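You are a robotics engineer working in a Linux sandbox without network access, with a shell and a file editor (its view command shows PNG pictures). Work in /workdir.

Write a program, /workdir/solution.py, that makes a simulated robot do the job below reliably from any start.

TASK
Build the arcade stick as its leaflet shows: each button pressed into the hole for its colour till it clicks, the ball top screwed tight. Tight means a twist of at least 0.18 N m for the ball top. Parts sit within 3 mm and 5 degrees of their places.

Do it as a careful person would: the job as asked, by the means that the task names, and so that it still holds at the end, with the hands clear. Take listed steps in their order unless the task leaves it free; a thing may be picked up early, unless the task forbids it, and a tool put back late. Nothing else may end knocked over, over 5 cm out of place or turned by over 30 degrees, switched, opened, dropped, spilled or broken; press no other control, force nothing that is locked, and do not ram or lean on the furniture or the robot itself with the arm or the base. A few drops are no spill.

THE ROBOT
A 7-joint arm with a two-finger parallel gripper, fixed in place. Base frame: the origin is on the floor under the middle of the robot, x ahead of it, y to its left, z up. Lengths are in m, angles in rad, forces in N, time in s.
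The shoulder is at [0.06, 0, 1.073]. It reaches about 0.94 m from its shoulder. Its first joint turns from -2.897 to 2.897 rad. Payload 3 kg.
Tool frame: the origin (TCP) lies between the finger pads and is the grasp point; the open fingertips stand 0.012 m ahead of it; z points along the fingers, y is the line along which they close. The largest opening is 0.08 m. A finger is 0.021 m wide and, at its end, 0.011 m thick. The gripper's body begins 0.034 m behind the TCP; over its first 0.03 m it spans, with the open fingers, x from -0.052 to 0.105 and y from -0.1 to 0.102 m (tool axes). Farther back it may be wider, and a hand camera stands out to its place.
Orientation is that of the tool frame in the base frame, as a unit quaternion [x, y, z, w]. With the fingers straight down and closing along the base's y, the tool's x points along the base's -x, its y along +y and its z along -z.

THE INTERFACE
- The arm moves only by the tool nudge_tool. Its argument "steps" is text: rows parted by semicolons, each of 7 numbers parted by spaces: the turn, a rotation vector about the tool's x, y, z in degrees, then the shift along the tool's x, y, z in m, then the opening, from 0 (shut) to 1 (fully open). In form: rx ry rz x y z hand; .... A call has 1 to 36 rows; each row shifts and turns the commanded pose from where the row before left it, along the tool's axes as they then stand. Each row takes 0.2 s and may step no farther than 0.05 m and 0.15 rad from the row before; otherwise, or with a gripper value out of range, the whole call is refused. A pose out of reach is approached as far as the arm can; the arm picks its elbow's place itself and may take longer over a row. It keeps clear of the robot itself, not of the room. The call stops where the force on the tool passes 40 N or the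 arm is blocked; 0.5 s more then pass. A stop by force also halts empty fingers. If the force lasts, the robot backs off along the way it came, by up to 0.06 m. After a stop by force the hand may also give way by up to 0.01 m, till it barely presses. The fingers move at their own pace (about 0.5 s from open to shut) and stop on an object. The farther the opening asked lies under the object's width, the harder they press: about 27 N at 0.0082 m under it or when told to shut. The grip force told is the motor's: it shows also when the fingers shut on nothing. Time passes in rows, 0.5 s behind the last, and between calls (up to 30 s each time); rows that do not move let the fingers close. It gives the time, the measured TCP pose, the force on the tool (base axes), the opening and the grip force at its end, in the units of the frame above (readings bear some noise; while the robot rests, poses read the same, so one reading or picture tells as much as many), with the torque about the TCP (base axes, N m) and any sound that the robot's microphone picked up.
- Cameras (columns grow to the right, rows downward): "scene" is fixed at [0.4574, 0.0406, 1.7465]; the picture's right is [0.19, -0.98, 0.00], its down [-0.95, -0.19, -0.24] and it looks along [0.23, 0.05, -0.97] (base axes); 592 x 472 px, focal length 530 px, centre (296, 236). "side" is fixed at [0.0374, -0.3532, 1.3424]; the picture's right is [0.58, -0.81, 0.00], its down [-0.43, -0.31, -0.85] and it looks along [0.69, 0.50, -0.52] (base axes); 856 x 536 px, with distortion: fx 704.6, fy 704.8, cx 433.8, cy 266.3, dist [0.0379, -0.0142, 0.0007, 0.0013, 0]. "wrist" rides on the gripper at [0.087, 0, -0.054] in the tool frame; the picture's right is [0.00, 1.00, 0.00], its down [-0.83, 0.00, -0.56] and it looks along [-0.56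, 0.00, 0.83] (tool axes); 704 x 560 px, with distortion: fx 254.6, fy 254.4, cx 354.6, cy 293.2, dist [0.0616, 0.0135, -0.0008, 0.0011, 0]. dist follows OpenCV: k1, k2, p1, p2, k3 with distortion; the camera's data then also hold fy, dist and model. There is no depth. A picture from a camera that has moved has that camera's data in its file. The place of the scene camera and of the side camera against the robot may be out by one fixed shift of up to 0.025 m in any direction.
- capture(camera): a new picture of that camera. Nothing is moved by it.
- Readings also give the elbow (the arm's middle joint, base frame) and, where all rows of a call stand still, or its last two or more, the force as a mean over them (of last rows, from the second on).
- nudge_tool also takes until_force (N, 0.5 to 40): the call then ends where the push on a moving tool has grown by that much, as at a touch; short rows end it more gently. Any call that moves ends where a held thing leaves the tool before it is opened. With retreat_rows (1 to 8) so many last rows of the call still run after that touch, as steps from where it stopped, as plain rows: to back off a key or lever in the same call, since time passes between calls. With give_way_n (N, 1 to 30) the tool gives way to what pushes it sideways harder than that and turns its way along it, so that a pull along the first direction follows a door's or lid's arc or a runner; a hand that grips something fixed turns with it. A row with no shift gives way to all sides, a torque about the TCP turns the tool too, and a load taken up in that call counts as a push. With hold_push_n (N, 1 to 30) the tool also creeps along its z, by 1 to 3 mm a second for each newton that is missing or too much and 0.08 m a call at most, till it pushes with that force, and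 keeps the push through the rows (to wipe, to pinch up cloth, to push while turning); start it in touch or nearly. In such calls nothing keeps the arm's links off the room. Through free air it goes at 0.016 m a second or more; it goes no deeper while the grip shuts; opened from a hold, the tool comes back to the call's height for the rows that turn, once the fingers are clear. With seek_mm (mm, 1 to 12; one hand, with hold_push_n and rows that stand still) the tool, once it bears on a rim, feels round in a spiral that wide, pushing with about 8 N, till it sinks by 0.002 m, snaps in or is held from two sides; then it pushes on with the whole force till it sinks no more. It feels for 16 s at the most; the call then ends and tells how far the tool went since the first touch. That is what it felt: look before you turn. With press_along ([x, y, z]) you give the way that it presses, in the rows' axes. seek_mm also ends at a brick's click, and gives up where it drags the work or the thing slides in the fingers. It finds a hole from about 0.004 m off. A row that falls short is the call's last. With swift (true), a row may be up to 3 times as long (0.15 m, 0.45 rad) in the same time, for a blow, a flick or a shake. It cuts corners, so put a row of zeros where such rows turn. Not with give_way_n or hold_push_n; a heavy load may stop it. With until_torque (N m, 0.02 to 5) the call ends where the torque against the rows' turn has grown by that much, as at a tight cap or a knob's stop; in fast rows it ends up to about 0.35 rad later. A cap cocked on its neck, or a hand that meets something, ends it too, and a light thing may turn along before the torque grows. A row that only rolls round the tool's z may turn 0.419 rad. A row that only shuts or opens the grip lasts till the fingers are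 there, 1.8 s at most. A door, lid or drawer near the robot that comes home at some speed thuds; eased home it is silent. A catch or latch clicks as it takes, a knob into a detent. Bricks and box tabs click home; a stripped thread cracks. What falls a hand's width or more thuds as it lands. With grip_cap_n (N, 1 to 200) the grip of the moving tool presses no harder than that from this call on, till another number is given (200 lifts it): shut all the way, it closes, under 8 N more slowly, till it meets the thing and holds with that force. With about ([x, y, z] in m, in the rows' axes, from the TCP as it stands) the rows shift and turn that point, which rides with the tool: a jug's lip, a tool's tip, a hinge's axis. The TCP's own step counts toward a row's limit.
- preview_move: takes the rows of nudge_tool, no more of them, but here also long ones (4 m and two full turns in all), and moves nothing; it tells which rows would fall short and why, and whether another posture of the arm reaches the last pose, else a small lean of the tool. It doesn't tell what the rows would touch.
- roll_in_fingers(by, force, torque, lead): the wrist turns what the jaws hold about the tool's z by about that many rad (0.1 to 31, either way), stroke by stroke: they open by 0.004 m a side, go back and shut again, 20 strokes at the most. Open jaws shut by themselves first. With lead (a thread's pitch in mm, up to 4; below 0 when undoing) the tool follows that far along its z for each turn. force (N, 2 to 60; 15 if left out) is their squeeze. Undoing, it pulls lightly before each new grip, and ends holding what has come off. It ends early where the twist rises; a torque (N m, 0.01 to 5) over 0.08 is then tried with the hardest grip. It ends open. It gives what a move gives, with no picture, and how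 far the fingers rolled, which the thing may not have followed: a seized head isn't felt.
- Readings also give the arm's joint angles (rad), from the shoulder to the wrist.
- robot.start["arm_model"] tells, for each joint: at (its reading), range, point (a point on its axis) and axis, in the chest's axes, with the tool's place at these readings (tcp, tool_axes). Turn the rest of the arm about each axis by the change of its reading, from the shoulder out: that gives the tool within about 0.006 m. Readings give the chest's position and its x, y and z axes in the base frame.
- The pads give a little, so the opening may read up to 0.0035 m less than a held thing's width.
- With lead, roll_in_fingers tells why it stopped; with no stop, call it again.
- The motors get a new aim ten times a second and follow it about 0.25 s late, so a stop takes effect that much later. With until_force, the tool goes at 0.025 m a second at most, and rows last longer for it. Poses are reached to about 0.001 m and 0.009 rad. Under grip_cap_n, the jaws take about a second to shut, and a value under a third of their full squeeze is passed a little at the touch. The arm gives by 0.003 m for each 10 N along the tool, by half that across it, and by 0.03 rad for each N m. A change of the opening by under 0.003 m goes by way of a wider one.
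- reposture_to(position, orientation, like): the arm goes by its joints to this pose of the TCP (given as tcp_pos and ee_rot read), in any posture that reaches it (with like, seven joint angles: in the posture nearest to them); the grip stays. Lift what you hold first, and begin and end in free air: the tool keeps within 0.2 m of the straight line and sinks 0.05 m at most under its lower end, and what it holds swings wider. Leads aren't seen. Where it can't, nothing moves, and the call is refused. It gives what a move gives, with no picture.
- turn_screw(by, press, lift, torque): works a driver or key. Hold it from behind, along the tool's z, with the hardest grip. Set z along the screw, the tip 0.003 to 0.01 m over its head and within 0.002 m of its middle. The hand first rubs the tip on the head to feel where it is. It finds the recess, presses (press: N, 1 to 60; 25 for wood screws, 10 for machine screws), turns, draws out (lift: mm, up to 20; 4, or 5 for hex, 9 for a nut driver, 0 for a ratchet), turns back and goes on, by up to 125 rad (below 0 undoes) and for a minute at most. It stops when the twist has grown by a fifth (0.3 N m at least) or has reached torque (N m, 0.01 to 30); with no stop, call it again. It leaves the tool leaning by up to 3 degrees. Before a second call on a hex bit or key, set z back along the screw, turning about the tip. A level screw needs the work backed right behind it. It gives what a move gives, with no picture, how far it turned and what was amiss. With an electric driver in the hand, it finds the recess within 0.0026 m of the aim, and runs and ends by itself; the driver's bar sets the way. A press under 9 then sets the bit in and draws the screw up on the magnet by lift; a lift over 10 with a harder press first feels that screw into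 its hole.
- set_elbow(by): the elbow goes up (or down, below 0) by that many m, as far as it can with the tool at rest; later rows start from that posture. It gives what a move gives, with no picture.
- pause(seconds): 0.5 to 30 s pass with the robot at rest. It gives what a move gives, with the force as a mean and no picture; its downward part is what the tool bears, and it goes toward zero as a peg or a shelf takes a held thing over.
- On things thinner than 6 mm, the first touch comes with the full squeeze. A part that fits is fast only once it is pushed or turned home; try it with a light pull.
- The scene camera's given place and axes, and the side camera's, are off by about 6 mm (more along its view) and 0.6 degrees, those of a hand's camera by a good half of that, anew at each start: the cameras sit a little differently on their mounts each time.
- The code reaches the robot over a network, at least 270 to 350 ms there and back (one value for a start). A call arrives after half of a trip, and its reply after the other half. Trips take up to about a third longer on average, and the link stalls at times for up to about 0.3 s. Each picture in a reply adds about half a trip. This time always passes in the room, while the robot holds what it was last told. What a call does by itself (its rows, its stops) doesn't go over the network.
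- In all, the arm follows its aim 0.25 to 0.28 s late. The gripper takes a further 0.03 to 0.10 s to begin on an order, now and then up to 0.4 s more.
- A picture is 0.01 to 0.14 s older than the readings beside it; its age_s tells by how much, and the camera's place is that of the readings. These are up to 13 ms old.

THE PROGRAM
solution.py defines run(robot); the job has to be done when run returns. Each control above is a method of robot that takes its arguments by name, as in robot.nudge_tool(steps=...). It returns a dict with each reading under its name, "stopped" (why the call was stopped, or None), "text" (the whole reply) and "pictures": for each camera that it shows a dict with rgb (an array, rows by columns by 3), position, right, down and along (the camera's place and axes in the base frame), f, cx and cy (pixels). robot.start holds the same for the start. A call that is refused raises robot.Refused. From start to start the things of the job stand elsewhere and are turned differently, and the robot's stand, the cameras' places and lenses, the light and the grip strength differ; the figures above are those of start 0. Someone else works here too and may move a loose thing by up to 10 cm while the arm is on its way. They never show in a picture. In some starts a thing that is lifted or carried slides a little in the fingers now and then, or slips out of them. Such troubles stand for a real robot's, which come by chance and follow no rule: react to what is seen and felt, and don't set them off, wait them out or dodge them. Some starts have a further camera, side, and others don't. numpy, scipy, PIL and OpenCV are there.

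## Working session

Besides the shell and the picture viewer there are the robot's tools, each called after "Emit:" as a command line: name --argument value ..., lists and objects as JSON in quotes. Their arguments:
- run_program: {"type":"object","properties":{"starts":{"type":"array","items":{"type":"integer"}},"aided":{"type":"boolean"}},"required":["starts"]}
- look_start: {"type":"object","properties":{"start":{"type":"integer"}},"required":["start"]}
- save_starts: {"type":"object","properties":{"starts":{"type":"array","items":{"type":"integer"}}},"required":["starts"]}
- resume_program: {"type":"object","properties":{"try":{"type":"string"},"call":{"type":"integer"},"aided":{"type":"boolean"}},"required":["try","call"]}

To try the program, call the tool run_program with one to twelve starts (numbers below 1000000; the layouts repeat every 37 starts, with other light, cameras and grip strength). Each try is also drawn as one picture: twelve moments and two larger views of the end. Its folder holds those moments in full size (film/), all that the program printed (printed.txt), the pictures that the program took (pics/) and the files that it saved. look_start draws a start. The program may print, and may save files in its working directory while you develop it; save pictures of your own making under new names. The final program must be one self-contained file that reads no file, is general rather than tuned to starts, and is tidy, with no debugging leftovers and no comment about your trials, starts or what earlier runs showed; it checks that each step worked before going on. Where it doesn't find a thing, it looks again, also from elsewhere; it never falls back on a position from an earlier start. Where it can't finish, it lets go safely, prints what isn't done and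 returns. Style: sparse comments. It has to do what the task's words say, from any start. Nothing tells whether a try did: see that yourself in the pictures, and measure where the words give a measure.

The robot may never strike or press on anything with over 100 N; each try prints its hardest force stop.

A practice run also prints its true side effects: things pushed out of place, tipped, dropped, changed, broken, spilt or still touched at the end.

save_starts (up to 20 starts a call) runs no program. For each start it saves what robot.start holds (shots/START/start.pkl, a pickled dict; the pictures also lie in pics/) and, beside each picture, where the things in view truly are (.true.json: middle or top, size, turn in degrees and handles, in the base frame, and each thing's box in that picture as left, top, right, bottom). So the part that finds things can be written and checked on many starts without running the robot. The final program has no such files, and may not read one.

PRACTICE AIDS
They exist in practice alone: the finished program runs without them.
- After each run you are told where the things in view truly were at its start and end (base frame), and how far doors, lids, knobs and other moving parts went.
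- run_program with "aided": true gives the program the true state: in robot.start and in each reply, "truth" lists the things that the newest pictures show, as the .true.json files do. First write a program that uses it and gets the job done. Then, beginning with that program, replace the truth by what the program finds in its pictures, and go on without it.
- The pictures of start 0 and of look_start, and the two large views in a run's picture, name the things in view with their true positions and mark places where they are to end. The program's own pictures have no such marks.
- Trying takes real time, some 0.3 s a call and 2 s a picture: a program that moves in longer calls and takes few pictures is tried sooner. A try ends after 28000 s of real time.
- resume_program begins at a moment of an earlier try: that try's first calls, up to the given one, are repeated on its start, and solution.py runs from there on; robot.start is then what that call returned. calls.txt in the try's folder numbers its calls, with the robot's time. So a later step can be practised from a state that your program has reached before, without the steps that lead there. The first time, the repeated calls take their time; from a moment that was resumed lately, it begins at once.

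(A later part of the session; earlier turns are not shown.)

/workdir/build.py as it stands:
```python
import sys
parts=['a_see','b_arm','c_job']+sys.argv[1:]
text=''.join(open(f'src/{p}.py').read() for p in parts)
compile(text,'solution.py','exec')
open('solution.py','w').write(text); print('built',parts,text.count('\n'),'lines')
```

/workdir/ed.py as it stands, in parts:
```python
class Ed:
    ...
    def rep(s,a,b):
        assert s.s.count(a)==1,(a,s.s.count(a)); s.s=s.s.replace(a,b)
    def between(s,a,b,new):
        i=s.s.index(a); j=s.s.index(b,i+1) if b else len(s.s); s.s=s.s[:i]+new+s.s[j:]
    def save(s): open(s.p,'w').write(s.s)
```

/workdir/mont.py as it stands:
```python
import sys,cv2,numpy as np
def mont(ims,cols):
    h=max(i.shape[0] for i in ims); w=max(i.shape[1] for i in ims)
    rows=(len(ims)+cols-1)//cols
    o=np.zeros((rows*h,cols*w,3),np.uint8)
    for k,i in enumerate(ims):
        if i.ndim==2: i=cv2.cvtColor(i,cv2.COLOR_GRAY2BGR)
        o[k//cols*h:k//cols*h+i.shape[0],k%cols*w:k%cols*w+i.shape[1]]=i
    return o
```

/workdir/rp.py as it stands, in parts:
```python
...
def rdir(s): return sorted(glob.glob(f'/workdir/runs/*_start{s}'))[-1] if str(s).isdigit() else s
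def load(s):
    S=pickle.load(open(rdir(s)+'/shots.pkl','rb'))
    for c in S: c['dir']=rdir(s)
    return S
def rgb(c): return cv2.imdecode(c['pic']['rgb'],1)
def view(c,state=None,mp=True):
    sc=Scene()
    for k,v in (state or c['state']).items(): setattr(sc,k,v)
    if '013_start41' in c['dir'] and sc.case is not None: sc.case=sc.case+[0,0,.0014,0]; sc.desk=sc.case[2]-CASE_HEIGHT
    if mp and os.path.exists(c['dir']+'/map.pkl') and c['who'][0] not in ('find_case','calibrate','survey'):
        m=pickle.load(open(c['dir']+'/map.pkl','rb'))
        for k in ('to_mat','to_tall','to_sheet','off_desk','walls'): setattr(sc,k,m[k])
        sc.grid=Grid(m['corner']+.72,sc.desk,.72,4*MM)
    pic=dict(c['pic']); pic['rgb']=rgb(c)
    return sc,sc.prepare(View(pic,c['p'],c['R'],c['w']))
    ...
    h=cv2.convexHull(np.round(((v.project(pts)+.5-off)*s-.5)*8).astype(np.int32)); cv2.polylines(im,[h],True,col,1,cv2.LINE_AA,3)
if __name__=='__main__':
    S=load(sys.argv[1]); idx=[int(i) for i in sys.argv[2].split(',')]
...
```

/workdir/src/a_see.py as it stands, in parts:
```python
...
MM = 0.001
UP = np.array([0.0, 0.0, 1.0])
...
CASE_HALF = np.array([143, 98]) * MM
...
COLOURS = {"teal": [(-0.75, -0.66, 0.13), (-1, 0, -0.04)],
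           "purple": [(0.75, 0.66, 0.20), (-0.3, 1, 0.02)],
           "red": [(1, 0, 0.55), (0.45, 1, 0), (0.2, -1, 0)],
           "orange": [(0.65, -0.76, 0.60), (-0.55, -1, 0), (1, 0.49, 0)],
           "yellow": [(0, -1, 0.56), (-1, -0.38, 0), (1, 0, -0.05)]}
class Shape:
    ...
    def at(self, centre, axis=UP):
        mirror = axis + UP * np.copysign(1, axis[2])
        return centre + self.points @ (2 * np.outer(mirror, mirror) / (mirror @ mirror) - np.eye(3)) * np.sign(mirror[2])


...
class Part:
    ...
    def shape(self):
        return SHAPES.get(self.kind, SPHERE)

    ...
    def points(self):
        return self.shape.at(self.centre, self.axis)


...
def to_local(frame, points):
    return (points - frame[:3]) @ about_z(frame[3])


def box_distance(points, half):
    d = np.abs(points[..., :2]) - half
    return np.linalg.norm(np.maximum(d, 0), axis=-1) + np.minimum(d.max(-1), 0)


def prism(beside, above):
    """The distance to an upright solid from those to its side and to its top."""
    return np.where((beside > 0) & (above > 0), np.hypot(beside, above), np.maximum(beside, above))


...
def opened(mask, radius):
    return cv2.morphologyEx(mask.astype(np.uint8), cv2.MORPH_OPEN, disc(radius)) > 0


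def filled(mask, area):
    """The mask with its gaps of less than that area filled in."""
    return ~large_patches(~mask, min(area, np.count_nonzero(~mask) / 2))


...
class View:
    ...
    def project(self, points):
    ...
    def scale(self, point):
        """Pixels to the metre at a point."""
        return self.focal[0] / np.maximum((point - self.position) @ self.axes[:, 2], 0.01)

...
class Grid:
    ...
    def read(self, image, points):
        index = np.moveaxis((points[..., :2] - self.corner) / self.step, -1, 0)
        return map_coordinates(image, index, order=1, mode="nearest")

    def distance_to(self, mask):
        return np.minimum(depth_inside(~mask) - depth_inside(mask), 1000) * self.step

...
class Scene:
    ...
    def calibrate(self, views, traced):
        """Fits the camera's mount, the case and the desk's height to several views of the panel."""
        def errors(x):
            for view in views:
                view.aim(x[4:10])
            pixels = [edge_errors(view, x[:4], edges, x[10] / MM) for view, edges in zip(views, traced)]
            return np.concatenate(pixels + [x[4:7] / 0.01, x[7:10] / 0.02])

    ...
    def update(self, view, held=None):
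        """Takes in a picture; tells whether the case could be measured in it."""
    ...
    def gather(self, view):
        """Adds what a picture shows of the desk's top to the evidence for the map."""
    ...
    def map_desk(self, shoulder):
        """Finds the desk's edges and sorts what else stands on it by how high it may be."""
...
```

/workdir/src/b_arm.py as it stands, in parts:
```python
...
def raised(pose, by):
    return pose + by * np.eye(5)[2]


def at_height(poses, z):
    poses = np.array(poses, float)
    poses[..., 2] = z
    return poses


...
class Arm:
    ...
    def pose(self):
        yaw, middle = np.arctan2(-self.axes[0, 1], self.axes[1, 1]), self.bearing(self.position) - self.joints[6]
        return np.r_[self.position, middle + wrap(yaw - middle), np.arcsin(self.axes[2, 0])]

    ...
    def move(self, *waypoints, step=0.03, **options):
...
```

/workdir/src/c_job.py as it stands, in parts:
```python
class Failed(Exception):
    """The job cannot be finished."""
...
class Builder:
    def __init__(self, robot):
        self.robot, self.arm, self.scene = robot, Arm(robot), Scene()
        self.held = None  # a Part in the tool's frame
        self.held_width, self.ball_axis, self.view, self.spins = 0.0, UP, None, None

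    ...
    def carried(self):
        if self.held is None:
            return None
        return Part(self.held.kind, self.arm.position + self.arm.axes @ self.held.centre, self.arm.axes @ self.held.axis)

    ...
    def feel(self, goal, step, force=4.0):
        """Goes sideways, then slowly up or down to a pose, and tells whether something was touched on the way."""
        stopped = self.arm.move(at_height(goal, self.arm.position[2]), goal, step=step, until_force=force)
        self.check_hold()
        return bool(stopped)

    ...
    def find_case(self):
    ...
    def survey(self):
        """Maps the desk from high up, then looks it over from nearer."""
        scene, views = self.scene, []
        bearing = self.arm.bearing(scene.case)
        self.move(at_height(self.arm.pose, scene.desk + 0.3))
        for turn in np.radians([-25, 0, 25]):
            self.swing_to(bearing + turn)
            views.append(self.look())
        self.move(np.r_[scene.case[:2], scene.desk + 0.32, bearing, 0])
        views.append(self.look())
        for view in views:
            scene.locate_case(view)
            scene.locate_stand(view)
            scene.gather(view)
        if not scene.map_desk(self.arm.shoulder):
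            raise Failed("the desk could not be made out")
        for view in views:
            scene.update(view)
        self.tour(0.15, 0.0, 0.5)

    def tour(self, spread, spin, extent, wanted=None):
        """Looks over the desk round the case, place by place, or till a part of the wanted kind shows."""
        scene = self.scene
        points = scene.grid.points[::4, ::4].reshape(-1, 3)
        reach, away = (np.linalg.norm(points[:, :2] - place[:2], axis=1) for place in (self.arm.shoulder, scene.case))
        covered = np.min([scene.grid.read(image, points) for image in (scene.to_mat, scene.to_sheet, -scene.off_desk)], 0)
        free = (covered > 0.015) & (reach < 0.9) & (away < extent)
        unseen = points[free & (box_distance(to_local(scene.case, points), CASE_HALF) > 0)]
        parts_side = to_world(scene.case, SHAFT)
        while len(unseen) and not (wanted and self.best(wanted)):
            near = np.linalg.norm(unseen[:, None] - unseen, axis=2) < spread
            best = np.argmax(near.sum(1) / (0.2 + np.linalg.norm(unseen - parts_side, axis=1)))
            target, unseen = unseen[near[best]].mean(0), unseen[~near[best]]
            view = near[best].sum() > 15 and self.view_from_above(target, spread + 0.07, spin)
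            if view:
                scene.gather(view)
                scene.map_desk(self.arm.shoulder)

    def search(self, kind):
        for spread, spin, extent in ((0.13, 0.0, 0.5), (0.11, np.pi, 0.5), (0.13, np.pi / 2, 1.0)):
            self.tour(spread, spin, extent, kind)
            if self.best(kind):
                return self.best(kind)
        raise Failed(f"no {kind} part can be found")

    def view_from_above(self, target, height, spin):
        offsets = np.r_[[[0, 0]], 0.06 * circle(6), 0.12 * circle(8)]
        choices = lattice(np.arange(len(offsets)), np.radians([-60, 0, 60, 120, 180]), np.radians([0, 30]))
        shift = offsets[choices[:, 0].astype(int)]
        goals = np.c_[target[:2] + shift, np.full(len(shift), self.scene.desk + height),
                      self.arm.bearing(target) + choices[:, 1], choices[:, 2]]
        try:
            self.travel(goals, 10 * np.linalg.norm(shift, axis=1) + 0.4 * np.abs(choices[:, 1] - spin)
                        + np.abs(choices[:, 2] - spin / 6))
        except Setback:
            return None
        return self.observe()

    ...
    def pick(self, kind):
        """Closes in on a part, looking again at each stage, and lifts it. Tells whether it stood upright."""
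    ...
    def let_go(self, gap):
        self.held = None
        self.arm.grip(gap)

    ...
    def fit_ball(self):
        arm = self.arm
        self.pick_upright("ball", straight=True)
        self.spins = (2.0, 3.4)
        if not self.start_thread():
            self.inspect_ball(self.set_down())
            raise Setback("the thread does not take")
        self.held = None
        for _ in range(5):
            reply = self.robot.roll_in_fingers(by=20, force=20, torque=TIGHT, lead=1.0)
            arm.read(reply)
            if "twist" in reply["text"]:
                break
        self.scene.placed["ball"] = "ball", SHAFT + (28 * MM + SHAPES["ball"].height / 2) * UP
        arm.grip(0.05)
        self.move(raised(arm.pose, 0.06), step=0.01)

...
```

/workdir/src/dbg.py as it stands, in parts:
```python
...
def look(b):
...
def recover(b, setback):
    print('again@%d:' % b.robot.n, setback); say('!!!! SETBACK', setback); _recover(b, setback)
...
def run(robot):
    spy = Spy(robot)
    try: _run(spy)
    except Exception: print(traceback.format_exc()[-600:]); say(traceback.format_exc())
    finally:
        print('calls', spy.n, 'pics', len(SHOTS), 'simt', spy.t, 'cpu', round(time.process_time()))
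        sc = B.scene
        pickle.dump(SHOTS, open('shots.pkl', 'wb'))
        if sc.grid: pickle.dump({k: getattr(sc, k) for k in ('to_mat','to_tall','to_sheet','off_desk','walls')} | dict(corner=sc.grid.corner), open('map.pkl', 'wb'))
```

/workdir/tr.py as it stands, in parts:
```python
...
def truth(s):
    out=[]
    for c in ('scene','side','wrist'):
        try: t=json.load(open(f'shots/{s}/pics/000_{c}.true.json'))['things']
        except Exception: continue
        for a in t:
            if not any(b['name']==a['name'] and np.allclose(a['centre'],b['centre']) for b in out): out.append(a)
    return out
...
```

View /workdir/v/a.png

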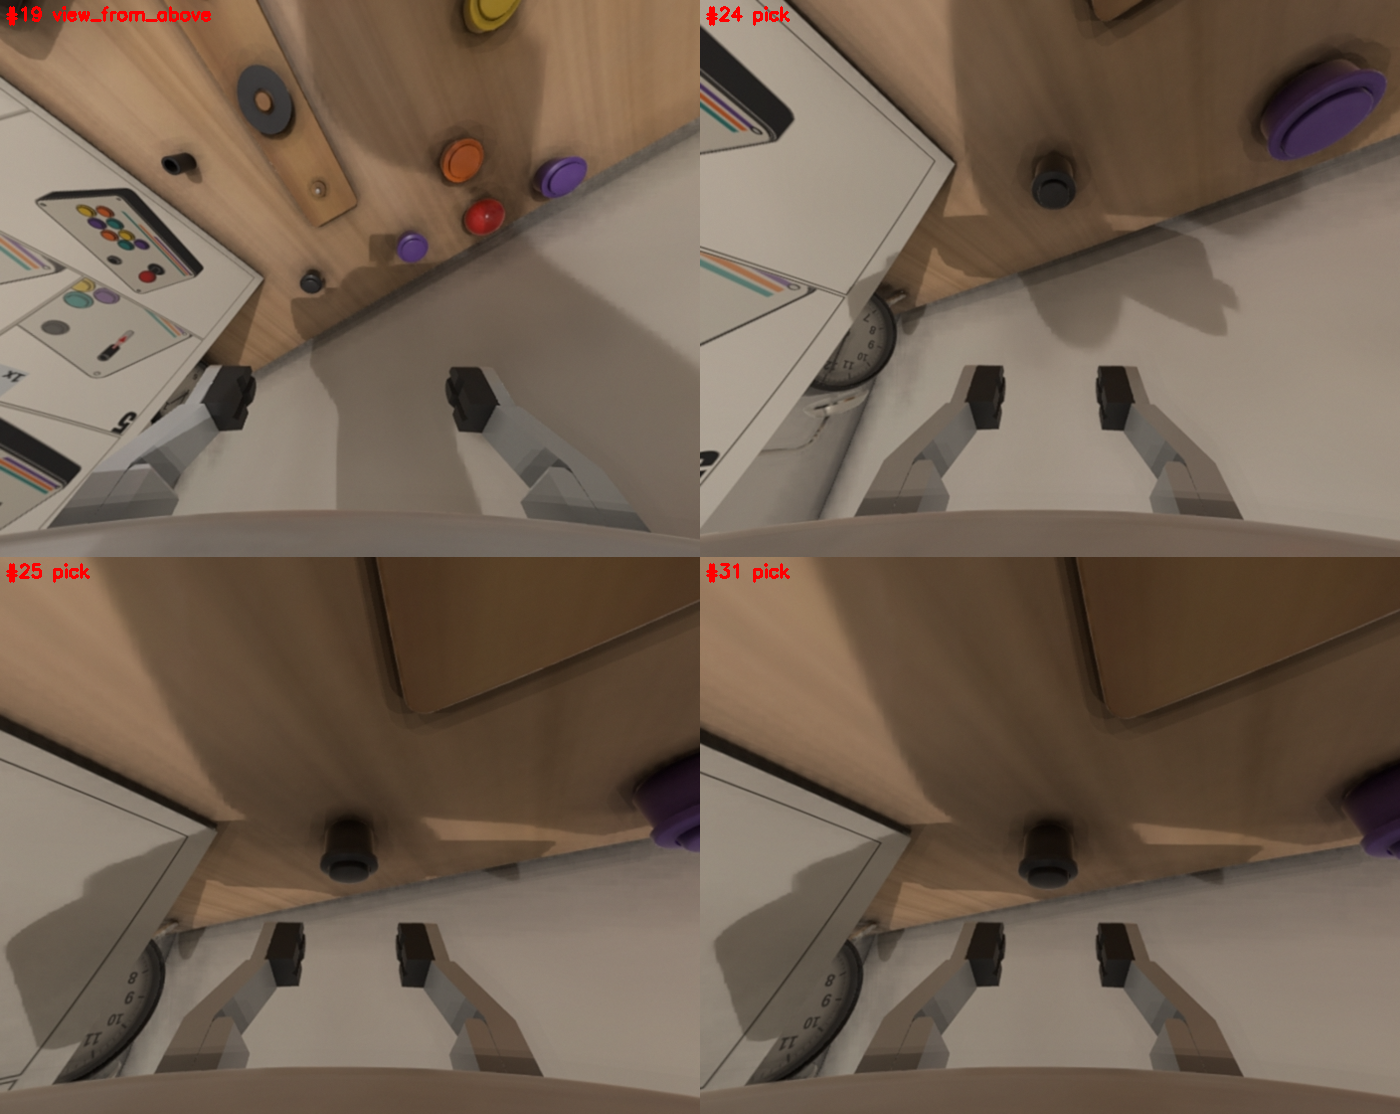

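View /workdir/runs/018_start54/film.png

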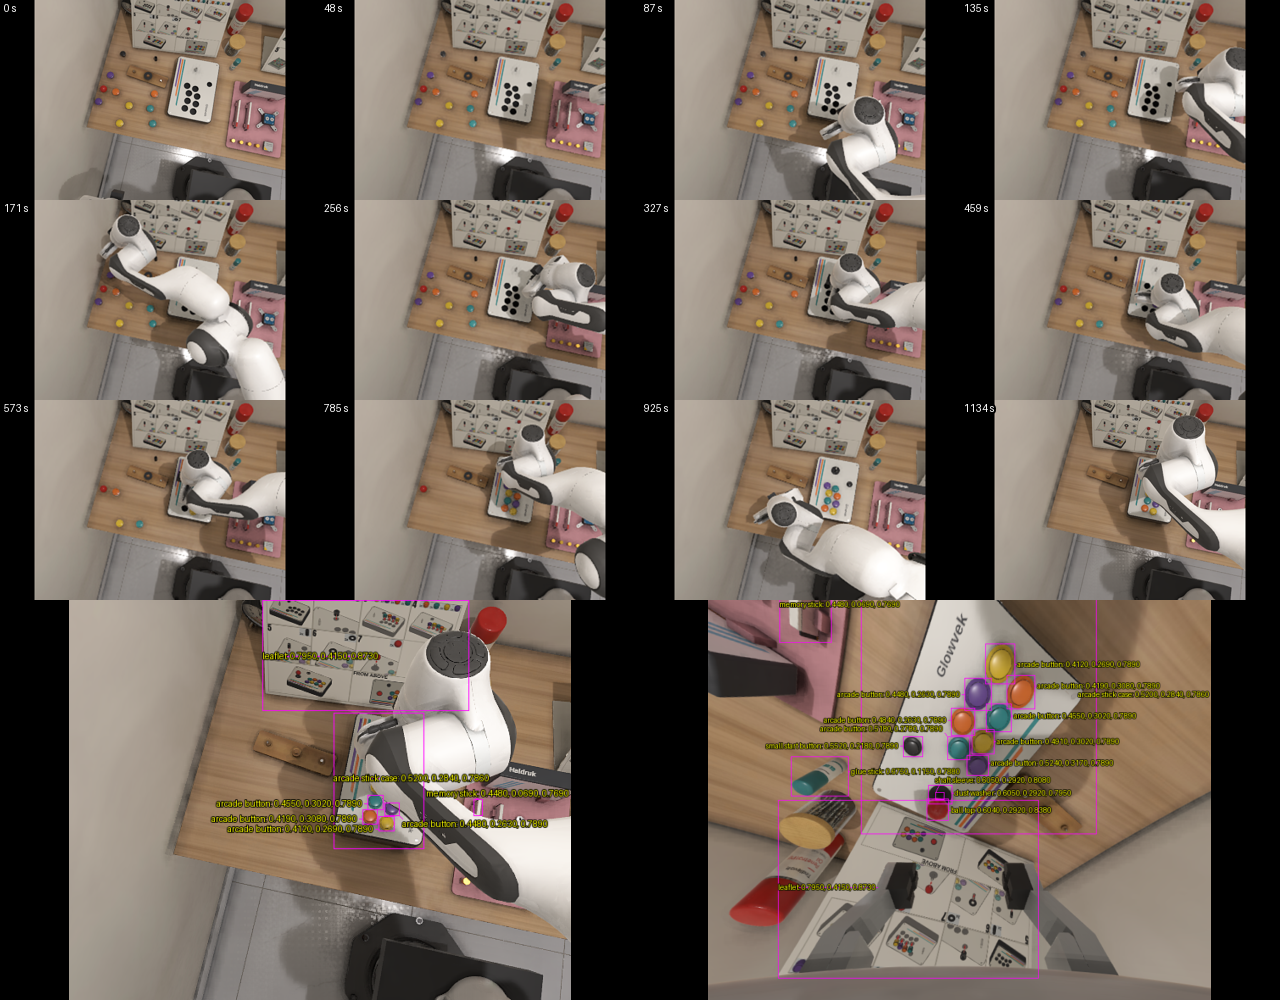

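```bash
cd /workdir && cat d6.py; python - <<'E'
from rp import *
S=load(54)
for i in (8,9,10,11,16,17,18):
    T=[a for a in S[i]['truth'] if 'leaflet' in a['name'] or 'spray' in a['name'] or 'can' in a['name']]
    print(i,S[i]['who'],(S[i]['p']*1000).round(),[(a['name'],a['centre'],a.get('size'),a.get('tilt')) for a in T])
E
python rp.py 54 8,9,16,17 0,0,704,560 2
```

```text
from rp import *
S=load(46); ims=[]
for i in (18,80,76):
    c=S[i]; sc,v=view(c); im=rgb(c)[...,::-1].copy()
    m=v.sample  # walls
    g=sc.grid
    for img,col in ((sc.off_desk,(0,255,0)),(sc.to_tall,(0,0,255)),(sc.to_sheet,(255,0,0)),(sc.to_mat,(255,0,255))):
        for cc in cv2.findContours((img<0).astype(np.uint8),cv2.RETR_LIST,cv2.CHAIN_APPROX_NONE)[0]:
            P=g.points[cc[:,0,1],cc[:,0,0]]; P=P[(P-v.position)@v.axes[:,2]>.02]
            for u in v.project(P): cv2.circle(im,tuple(u.astype(int)),1,col,-1)
    ims.append(im)
print(sc.walls)
S=load(51); ims.append(rgb(S[13])[...,::-1])
cv2.imwrite('v/a.png',mont(ims,2))
8 ['survey'] [ 418.   42. 1181.] []
9 ['survey'] [ 365.  190. 1181.] []
10 ['survey'] [ 258.  299. 1179.] []
11 ['survey'] [ 522.  282. 1061.] [('leaflet', [0.793, 0.415, 0.873], [0.42, 0.193, 0.265], 0)]
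16 ['view_from_above', 'tour'] [825.  84. 963.] [('penetrating oil can', [0.88, 0.135, 0.821], [0.066, 0.066, 0.162], 0)]
17 ['view_from_above', 'tour'] [ 597. -122.  960.] []
18 ['view_from_above', 'tour'] [664. 393. 961.] [('leaflet', [0.793, 0.415, 0.873], [0.42, 0.193, 0.265], 0)]
```

View /workdir/v/a.png

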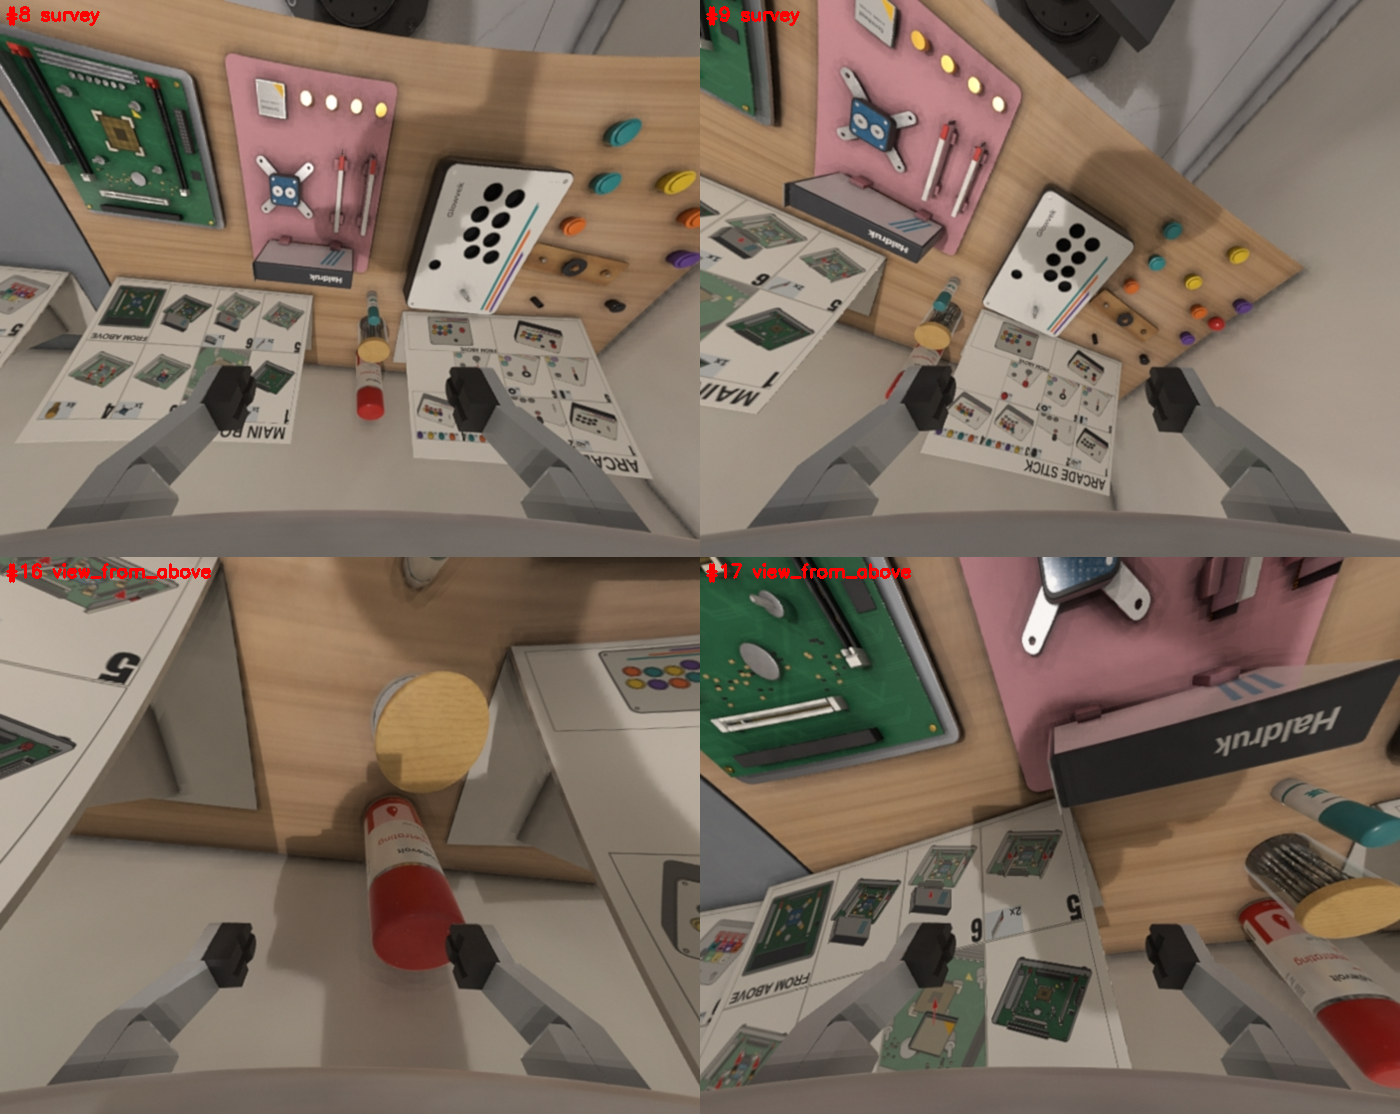

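```bash
cd /workdir && cat tr.py; cat > d8.py <<'E'
from rp import *
ims=[]
for s in sys.argv[1:]:
    m=pickle.load(open(rdir(s)+'/map.pkl','rb'))
    im=np.zeros((*m['to_mat'].shape,3),np.uint8); im[m['off_desk']<0]=(90,130,170)
    im[m['to_mat']<0]=(200,100,220); im[m['to_tall']<0]=(0,0,255); im[m['to_sheet']<0]=(255,255,255)
    ims.append(np.ascontiguousarray(im[::-1,::-1]))
cv2.imwrite('v/a.png',mont(ims,min(len(ims),4)))
E
python d8.py 46 51 54; python - <<'E'
import json,glob,numpy as np
np.set_printoptions(suppress=True,precision=2,linewidth=200)
for s in range(37):
    T={}
    for f in glob.glob(f'/workdir/shots/{s}/pics/*.true.json'):
        d=json.load(open(f)); d=d if isinstance(d,list) else d.get('things',d)
        for a in d: T[(a['name'],tuple(np.round(a['centre'],2)))]=a
    T=list(T.values())
    case=[a for a in T if 'stick case' in a['name']][0]; c=np.array(case['centre'][:2])
    L=[a for a in T if a['name']=='leaflet']
    yaw=np.radians(L[0]['yaw']) if L and 'yaw' in L[0] else 0
    if s==0: print(L[0])
    R=np.array([[np.cos(yaw),np.sin(yaw)],[-np.sin(yaw),np.cos(yaw)]])
    P=np.array([R@(np.array(a['centre'][:2])-c) for a in T if a['name'].startswith(('arcade b','small','shaft','dust','ball'))])
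    print(s,len(P),P.min(0),P.max(0),'leaf',R@(np.array(L[0]['centre'][:2])-c) if L else '', sorted({a['name'] for a in T if not a['name'].startswith(('arcade','small','shaft','dust','ball','leaflet','memory'))}) if s<6 else '')
E
```

```text
import json,pickle,numpy as np
def truth(s):
    out=[]
    for c in ('scene','side','wrist'):
        try: t=json.load(open(f'shots/{s}/pics/000_{c}.true.json'))['things']
        except Exception: continue
        for a in t:
            if not any(b['name']==a['name'] and np.allclose(a['centre'],b['centre']) for b in out): out.append(a)
    return out
def start(s): return pickle.load(open(f'shots/{s}/start.pkl','rb'))Traceback (most recent call last):
  File "<stdin>", line 12, in <module>
IndexError: list index out of range
```

View /workdir/v/a.png

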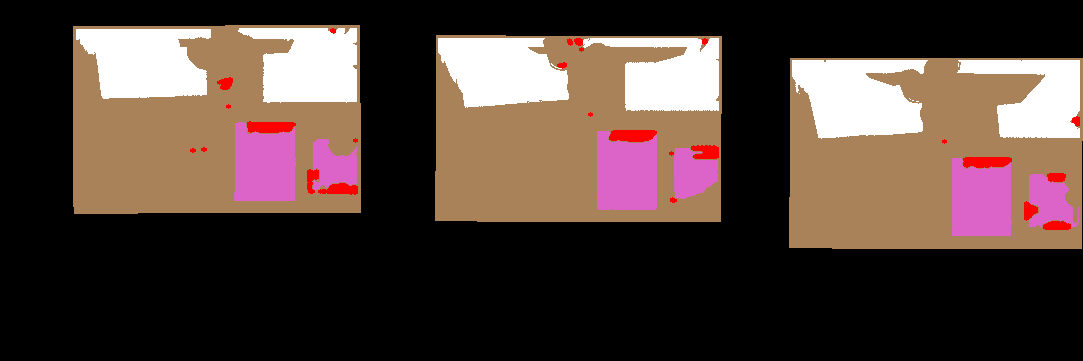

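```bash
cd /workdir && python - <<'E'
from rp import *
S=load(54)
ims=[cv2.imread(f'runs/018_start54/film/{n}.png') for n in ('02_87s','03_135s','04_171s')]
ims=[cv2.resize(i,(466,372)) for i in ims]+[cv2.resize(rgb(S[i])[...,::-1],(466,372)) for i in (20,21,23)]
cv2.imwrite('v/a.png',mont(ims,3))
E
python - <<'E'
from tr import *
np.set_printoptions(suppress=True,precision=2,linewidth=200)
for s in range(37):
    T=truth(s)
    case=[a for a in T if 'case' in a['name']]
    L=[a for a in T if a['name']=='leaflet']
    if s==0: print(L[0])
    if not case or not L: print(s,'--'); continue
    c=np.array(case[0]['centre'][:2]); yaw=np.radians(L[0]['yaw']+90)
    R=np.array([[np.cos(yaw),np.sin(yaw)],[-np.sin(yaw),np.cos(yaw)]])
    P=np.array([R@(np.array(a['centre'][:2])-c) for a in T if a['name'].startswith(('arcade b','small','shaft','dust','ball'))])
    print(s,len(P),P.min(0),P.max(0),'leaf',R@(np.array(L[0]['centre'][:2])-c))
E
```

```text
Traceback (most recent call last):
  File "<stdin>", line 7, in <module>
IndexError: list index out of range
```

View /workdir/v/a.png

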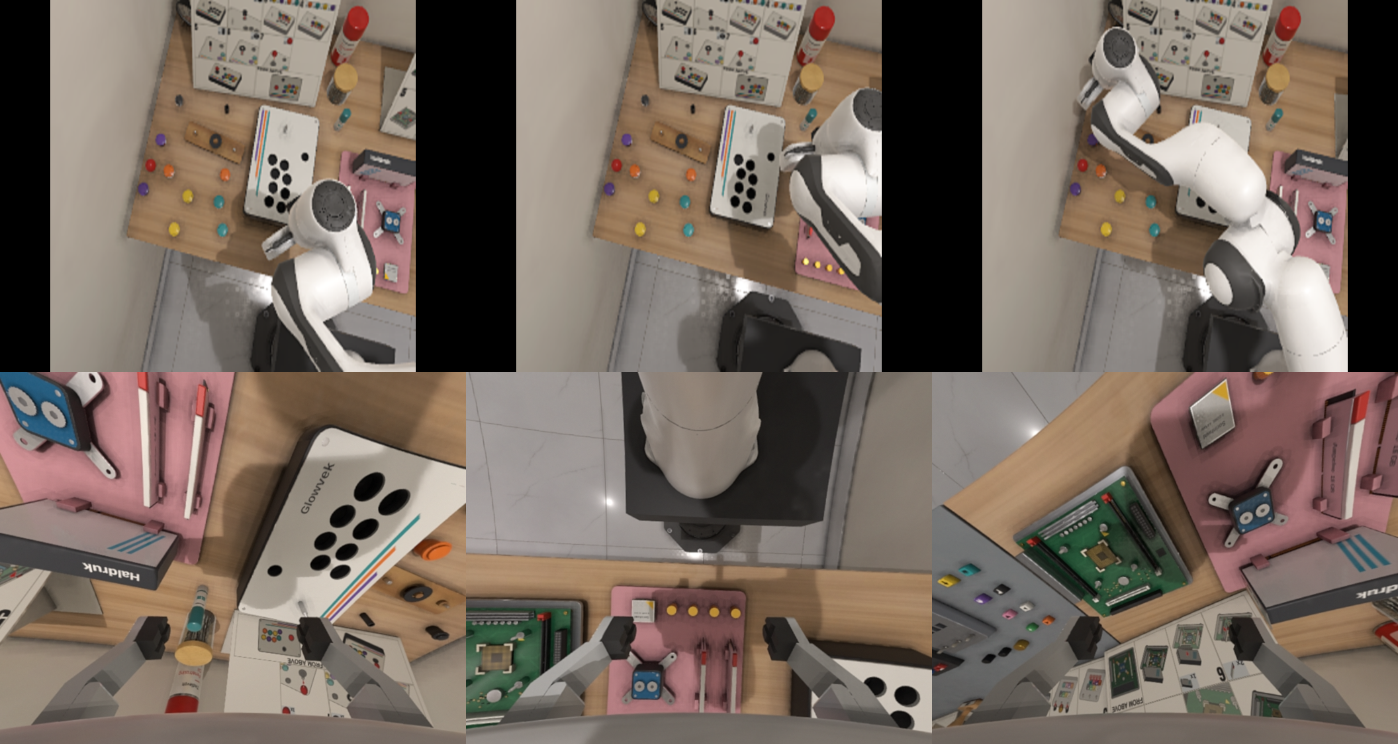

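```bash
cd /workdir && ls shots | sort -n | tr '\n' ' '; python - <<'E'
from tr import *
np.set_printoptions(suppress=True,precision=2,linewidth=200)
print(truth(1)[0])
for s in range(37):
    T=truth(s)
    case=[a for a in T if 'case' in a['name']]
    if not case: print(s,'--'); continue
    c=np.array(case[0]['centre'][:2])
    P=np.array([np.array(a['centre'][:2]) for a in T if a['name'].startswith(('arcade b','small','shaft','dust','ball'))])
    u=(c-[.06,0]); u/=np.linalg.norm(u); v=np.array([-u[1],u[0]])
    az=np.degrees(np.arctan2(P[:,1],P[:,0]-.06)-np.arctan2(u[1],u[0]))
    print(s,len(P),'case',c,'az rel',az.min().round(),az.max().round(),'dist to case',np.linalg.norm(P-c,axis=1).min().round(2),np.linalg.norm(P-c,axis=1).max().round(2),'spread',np.linalg.norm(P-P.mean(0),axis=1).max().round(2))
E
```

```text
0 1 2 3 4 5 6 7 8 9 10 11 12 13 14 15 16 17 18 19 20 21 22 23 24 25 26 27 28 29 30 31 32 33 34 35 36 37 38 39 {'name': 'arcade stick case', 'centre': [0.551, 0.173, 0.786], 'size': [0.286, 0.196, 0.092], 'yaw': -12.0, 'tilt': 0, 'foot_top_z': [0.74, 0.831], 'box': [282, 165, 430, 315]}
0 12 case [ 0.56 -0.1 ] az rel 2.0 32.0 dist to case 0.18 0.42 spread 0.22
1 12 case [0.55 0.17] az rel 15.0 42.0 dist to case 0.2 0.46 spread 0.27
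2 12 case [0.42 0.34] az rel -12.0 27.0 dist to case 0.14 0.39 spread 0.3
3 12 case [0.49 0.13] az rel 2.0 34.0 dist to case 0.19 0.46 spread 0.2
4 12 case [0.44 0.2 ] az rel -7.0 36.0 dist to case 0.2 0.4 spread 0.28
5 12 case [0.56 0.18] az rel 7.0 36.0 dist to case 0.2 0.4 spread 0.29
6 12 case [0.39 0.27] az rel -15.0 24.0 dist to case 0.2 0.43 spread 0.28
7 12 case [0.39 0.36] az rel 3.0 39.0 dist to case 0.2 0.48 spread 0.23
8 12 case [0.45 0.15] az rel 19.0 45.0 dist to case 0.22 0.46 spread 0.19
9 12 case [0.43 0.21] az rel -5.0 32.0 dist to case 0.18 0.43 spread 0.24
10 12 case [0.48 0.25] az rel -11.0 27.0 dist to case 0.2 0.4 spread 0.29
11 12 case [0.53 0.18] az rel -6.0 36.0 dist to case 0.15 0.4 spread 0.28
12 12 case [0.35 0.39] az rel -4.0 43.0 dist to case 0.18 0.47 spread 0.36
13 12 case [0.48 0.18] az rel 15.0 39.0 dist to case 0.21 0.45 spread 0.18
14 12 case [0.41 0.31] az rel -10.0 28.0 dist to case 0.17 0.4 spread 0.26
15 12 case [0.44 0.12] az rel 8.0 51.0 dist to case 0.19 0.46 spread 0.23
16 12 case [0.39 0.21] az rel -7.0 35.0 dist to case 0.2 0.49 spread 0.28
17 12 case [0.52 0.28] az rel 9.0 36.0 dist to case 0.18 0.45 spread 0.21
18 12 case [0.4  0.36] az rel -0.0 41.0 dist to case 0.2 0.47 spread 0.31
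19 12 case [ 0.2 -0.5] az rel -6.0 39.0 dist to case 0.18 0.4 spread 0.29
20 12 case [0.53 0.15] az rel 18.0 41.0 dist to case 0.16 0.47 spread 0.29
21 12 case [0.34 0.38] az rel -5.0 41.0 dist to case 0.15 0.41 spread 0.28
22 12 case [0.38 0.22] az rel -2.0 32.0 dist to case 0.21 0.45 spread 0.21
23 12 case [0.42 0.31] az rel 7.0 48.0 dist to case 0.19 0.48 spread 0.27
24 12 case [0.43 0.09] az rel -2.0 44.0 dist to case 0.2 0.44 spread 0.3
25 12 case [0.42 0.37] az rel -1.0 44.0 dist to case 0.16 0.44 spread 0.31
26 12 case [ 0.4  -0.22] az rel 1.0 49.0 dist to case 0.19 0.44 spread 0.32
27 12 case [ 0.12 -0.43] az rel 4.0 52.0 dist to case 0.19 0.47 spread 0.28
28 12 case [ 0.2  -0.42] az rel 15.0 44.0 dist to case 0.19 0.46 spread 0.19
29 12 case [0.46 0.11] az rel -5.0 38.0 dist to case 0.15 0.38 spread 0.25
30 12 case [0.49 0.22] az rel 2.0 40.0 dist to case 0.2 0.44 spread 0.27
31 12 case [0.33 0.3 ] az rel 22.0 46.0 dist to case 0.19 0.46 spread 0.2
32 12 case [0.46 0.16] az rel -11.0 34.0 dist to case 0.2 0.43 spread 0.32
33 12 case [0.41 0.21] az rel -5.0 34.0 dist to case 0.15 0.43 spread 0.24
34 12 case [0.46 0.2 ] az rel 7.0 41.0 dist to case 0.23 0.46 spread 0.21
35 12 case [ 0.45 -0.14] az rel -2.0 38.0 dist to case 0.17 0.47 spread 0.23
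36 12 case [ 0.47 -0.12] az rel -10.0 38.0 dist to case 0.18 0.41 spread 0.3
```

```bash
cd /workdir
cat > d9.py <<'E'
from rp import *
NAME = {'start':'small','sleeve':'shaft','washer':'dust'}
def cases(runs,kinds,whos=None):
    for r in runs:
        S=load(r)
        for i,c in enumerate(S):
            if c['who'][0] in ('find_case','calibrate') or (whos and c['who'][0] not in whos): continue
            for k in kinds:
                a=[a for a in c['truth'] or [] if a['name'].startswith(NAME[k])]
                if a and a[0]['centre'][2]<.77 and not (c['held'] and c['held'][0]==k): yield r,i,c,k,a[0]
if __name__=='__main__':
    ims=[]
    for r,i,c,k,a in cases(sys.argv[1].split(','),sys.argv[2].split(','),sys.argv[3].split(',')):
        sc,v=view(c); p=np.array(a['centre']); s=v.scale(p)
        if s<float(sys.argv[4]): continue
        u=v.project(p); h=int(s*.04)
        im=cv2.getRectSubPix(rgb(c),(2*h,2*h),tuple(map(float,u)))[...,::-1]
        im=cv2.resize(im,(140,140),interpolation=cv2.INTER_CUBIC); im=np.clip(im*1.4,0,255).astype(np.uint8)
        cv2.putText(im,'%s#%d %.1f'%(r[-2:],i,s/1000),(2,12),0,.4,(0,255,0),1); ims.append(im)
    print(len(ims)); cv2.imwrite('v/a.png',mont(ims[:70],10))
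E
ls runs/*/shots.pkl; python d9.py 46,51,54,41 start,sleeve,washer pick,view_from_above,survey 900
```

```text
runs/004_start11/shots.pkl
runs/004_start4/shots.pkl
runs/005_start4/shots.pkl
runs/007_start9/shots.pkl
runs/008_start9/shots.pkl
runs/009_start9/shots.pkl
runs/010_start9/shots.pkl
runs/011_start36/shots.pkl
runs/012_start37/shots.pkl
runs/012_start42/shots.pkl
runs/012_start44/shots.pkl
runs/012_start47/shots.pkl
runs/012_start52/shots.pkl
runs/012_start53/shots.pkl
runs/012_start56/shots.pkl
runs/012_start63/shots.pkl
runs/012_start65/shots.pkl
runs/012_start68/shots.pkl
runs/012_start72/shots.pkl
runs/012_start73/shots.pkl
runs/013_start41/shots.pkl
runs/015_start46/shots.pkl
runs/015_start51/shots.pkl
runs/016_start51/shots.pkl
runs/017_start51/shots.pkl
runs/018_start46/shots.pkl
runs/018_start51/shots.pkl
runs/018_start54/shots.pkl
313
```

View /workdir/v/a.png

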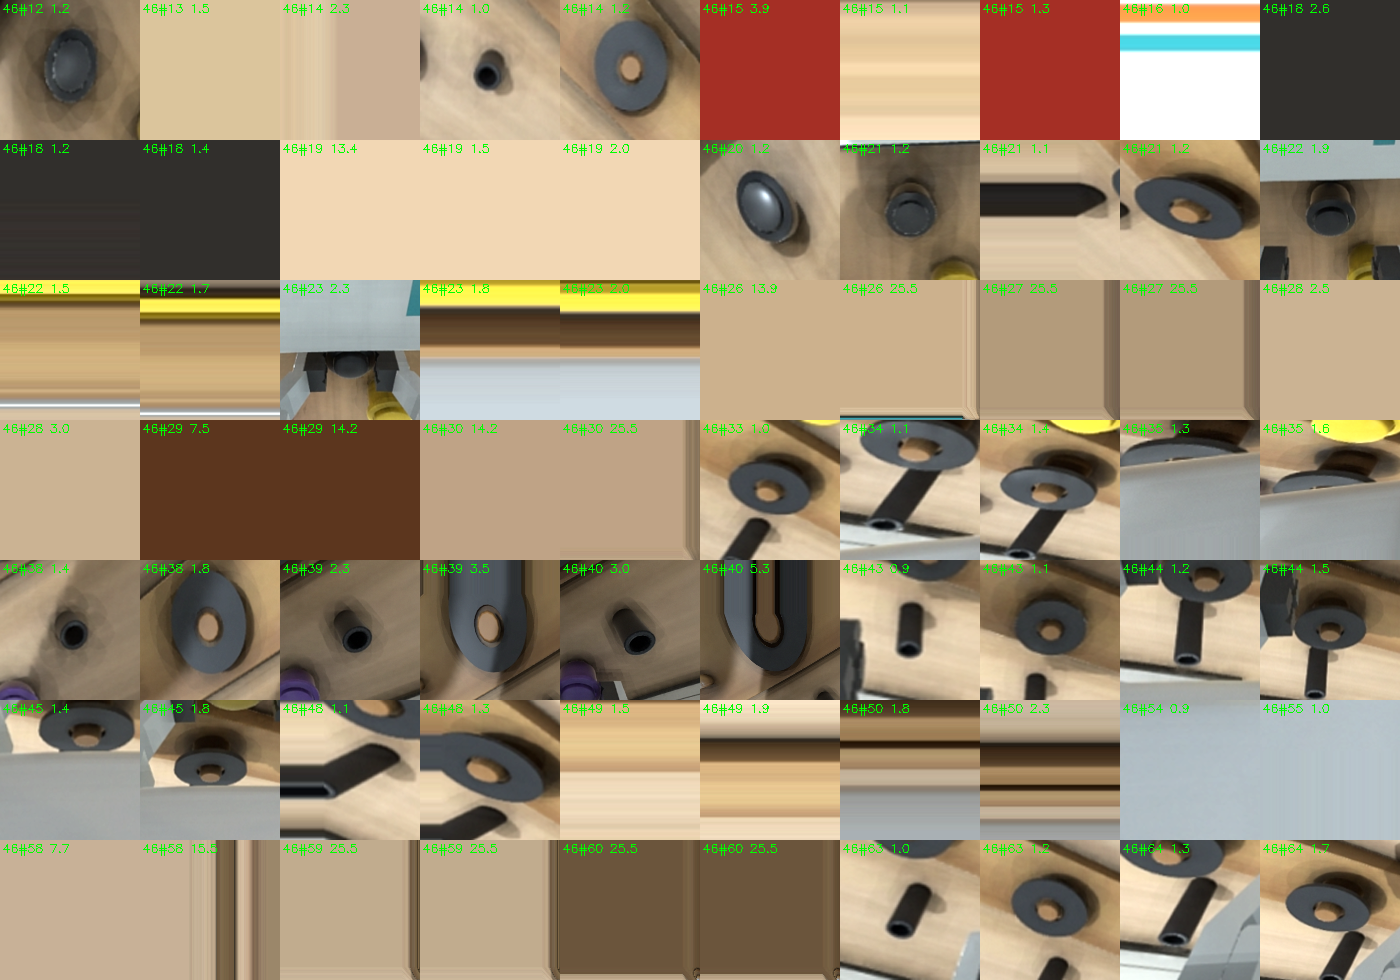

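```bash
cd /workdir && python - <<'E'
from ed import Ed
e=Ed('a_see')
e.rep("from scipy.ndimage import map_coordinates","from scipy.ndimage import map_coordinates, minimum_filter1d")
e.rep("""        closed = np.arange(4) != np.argmax(normals @ shoulder[:2] - limits)
""","""        front = np.argmax(normals @ shoulder[:2] - limits)
        closed = np.arange(4) != front
""")
e.rep("""        self.to_mat, self.to_sheet = mat, grid.distance_to(filled(sheet, np.inf))
        self.to_tall = grid.distance_to(opened(other & (mat > 0) & (self.to_sheet > 0), 2))
        return True
""","""        self.map_sheets(opened(sheet, 2), -normals[front])
        self.to_mat, self.to_tall = mat, grid.distance_to(opened(other & (mat > 0) & (self.to_sheet > 0), 2))
        return True

    def map_sheets(self, cells, ahead):
        \"\"\"A leaflet leans back from its front edge, over all the desk behind it.\"\"\"
        depth, across = np.moveaxis(self.grid.points[..., :2] @ np.array([ahead, ahead[::-1] * [1, -1]]).T, -1, 0)
        lane = ((across - across.min()) / self.grid.step).astype(int)
        edge = np.full(lane.max() + 1, 9.0)
        np.minimum.at(edge, lane[cells], depth[cells])
        self.to_sheet = self.grid.distance_to(depth >= edge[lane])
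        self.past_sheet_edge = depth - minimum_filter1d(edge, 17)[lane]
""")
e.between("        mat, tall, sheet = (self.grid.read","\n    def room_gaps","""        mat, tall, sheet, past = (self.grid.read(image, points)
                                  for image in (self.to_mat, self.to_tall, self.to_sheet, self.past_sheet_edge))
        return [prism(mat, height - 0.04), prism(tall, height - 0.17),
                np.maximum(prism(sheet, height - 0.28), np.minimum(0.55 * height - 0.83 * past, 0.03))]
""")
e.save()
E
sed -n 1,30p ed.py; grep -n "def clutter_gaps" -A12 src/a_see.py
```

```text
class Ed:
    def __init__(s,name): s.p=f'/workdir/src/{name}.py'; s.s=open(s.p).read()
    def rep(s,a,b):
        assert s.s.count(a)==1,(a,s.s.count(a)); s.s=s.s.replace(a,b)
    def between(s,a,b,new):
        i=s.s.index(a); j=s.s.index(b,i+1) if b else len(s.s); s.s=s.s[:i]+new+s.s[j:]
    def save(s): open(s.p,'w').write(s.s)
694:    def clutter_gaps(self, points):
695-        """Distances from points to the mat, to tall clutter and to the leaning leaflets."""
696-        height = points[..., 2] - self.desk
697-        mat, tall, sheet, past = (self.grid.read(image, points)
698-                                  for image in (self.to_mat, self.to_tall, self.to_sheet, self.past_sheet_edge))
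699-        return [prism(mat, height - 0.04), prism(tall, height - 0.17),
700-                np.maximum(prism(sheet, height - 0.28), np.minimum(0.55 * height - 0.83 * past, 0.03))]
701-
702-    def room_gaps(self, points):
703-        """Distances from points to the walls and the clutter."""
704-        if self.walls is None:
705-            return [np.ones(points.shape[:-1])]
706-        normals, limits = self.walls
```

```bash
cd /workdir && python - <<'E'
from ed import Ed
e=Ed('a_see')
e.rep("from scipy.ndimage import map_coordinates, minimum_filter1d","from scipy.ndimage import map_coordinates")
e.rep("""        self.past_sheet_edge = depth - minimum_filter1d(edge, 17)[lane]
""","""        lanes = np.arange(len(edge)) * self.grid.step
        self.past_sheet_edge = depth - (edge + 0.25 * np.abs(lanes[:, None] - lanes)).min(1)[lane]
""")
e.rep("np.minimum(0.55 * height - 0.83 * past, 0.03))]","0.55 * height - 0.83 * past)]")
e.save()
e=Ed('c_job')
e.rep("""        self.tour(0.15, 0.0, 0.5)
""","""        self.tour(0.15, 0.0, 0.33)
""")
e.between("    def tour(self","    def view_from_above",'''    def tour(self, spread, spin, extent, wanted=None):
        """Looks over the desk round the parts, place by place, or till a part of the wanted kind shows."""
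        scene = self.scene
        points = scene.grid.points[::4, ::4].reshape(-1, 3)
        reach, away = (np.linalg.norm(points[:, :2] - place[:2], axis=1) for place in (self.arm.shoulder, self.heap))
        covered = np.min([scene.grid.read(image, points) for image in (scene.to_mat, scene.to_sheet, -scene.off_desk)], 0)
        unseen = points[(covered > 0.015) & (reach < 0.9) & (away < extent)]
        if not wanted:
            unseen = unseen[box_distance(to_local(scene.case, unseen), CASE_HALF) > 0]
        while len(unseen) and not (wanted and self.best(wanted)):
            near = np.linalg.norm(unseen[:, None] - unseen, axis=2) < spread
            best = np.argmax(near.sum(1) / (0.2 + np.linalg.norm(unseen - self.heap, axis=1)))
            target, unseen = unseen[near[best]].mean(0), unseen[~near[best]]
            view = near[best].sum() > 15 and self.view_from_above(target, spread + 0.07, spin)
            if view:
                scene.gather(view)
                scene.map_desk(self.arm.shoulder)

    def search(self, kind):
        for spread, spin, extent in ((0.13, 0.0, 0.4), (0.11, np.pi, 0.45), (0.15, np.pi / 2, 0.8)):
            self.tour(spread, spin, extent, kind)
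            if self.best(kind):
                return self.best(kind)
        raise Failed(f"no {kind} part can be found")

''')
e.rep("""        for view in views:
            scene.update(view)
""","""        for view in views:
            scene.update(view)
        self.heap = np.median([part.centre for part in scene.loose if part.kind in COLOURS] or [scene.case[:3]], 0)
""")
e.rep("self.held_width, self.ball_axis, self.view, self.spins = 0.0, UP, None, None","self.held_width, self.ball_axis = 0.0, UP\n        self.view = self.heap = None")
e.rep("        self.spins = (2.0, 3.4)\n","")
e.save()
import re
s=open('src/dbg.py').read().replace("('to_mat','to_tall','to_sheet','off_desk','walls')","('to_mat','to_tall','to_sheet','past_sheet_edge','off_desk','walls')"); open('src/dbg.py','w').write(s)
s=open('rp.py').read().replace("for k in ('to_mat','to_tall','to_sheet','off_desk','walls'): setattr(sc,k,m[k])","for k in ('to_mat','to_tall','to_sheet','past_sheet_edge','off_desk','walls'): setattr(sc,k,m.get(k,-m['to_sheet']))"); open('rp.py','w').write(s)
E
cat > src/exp.py <<'E'
ORACLE = True
def _run(robot):
    b = Builder(robot)
    b.find_case(); b.calibrate(); b.survey()
    for kind in ('start', 'sleeve', 'orange', 'washer'):
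        try:
            b.pick(kind)
            b.look()
            if kind == 'washer': break
            p = b.carried(); low = at_height(b.arm.pose, b.arm.pose[2] - p.centre[2] + b.scene.desk + p.shape.height / 2)
            b.move(raised(low, .012)); b.feel(raised(low, -.001), .001, 2.0); b.scene.loose.append(b.carried())
            b.let_go(b.held_width + 8 * MM); b.move(raised(b.arm.pose, .04), step=.01)
        except (Setback, Failed) as s:
            print(kind, s); b.recover(s)
E
python build.py dbg exp
```

```text
built ['a_see', 'b_arm', 'c_job', 'dbg', 'exp'] 1498 lines
```

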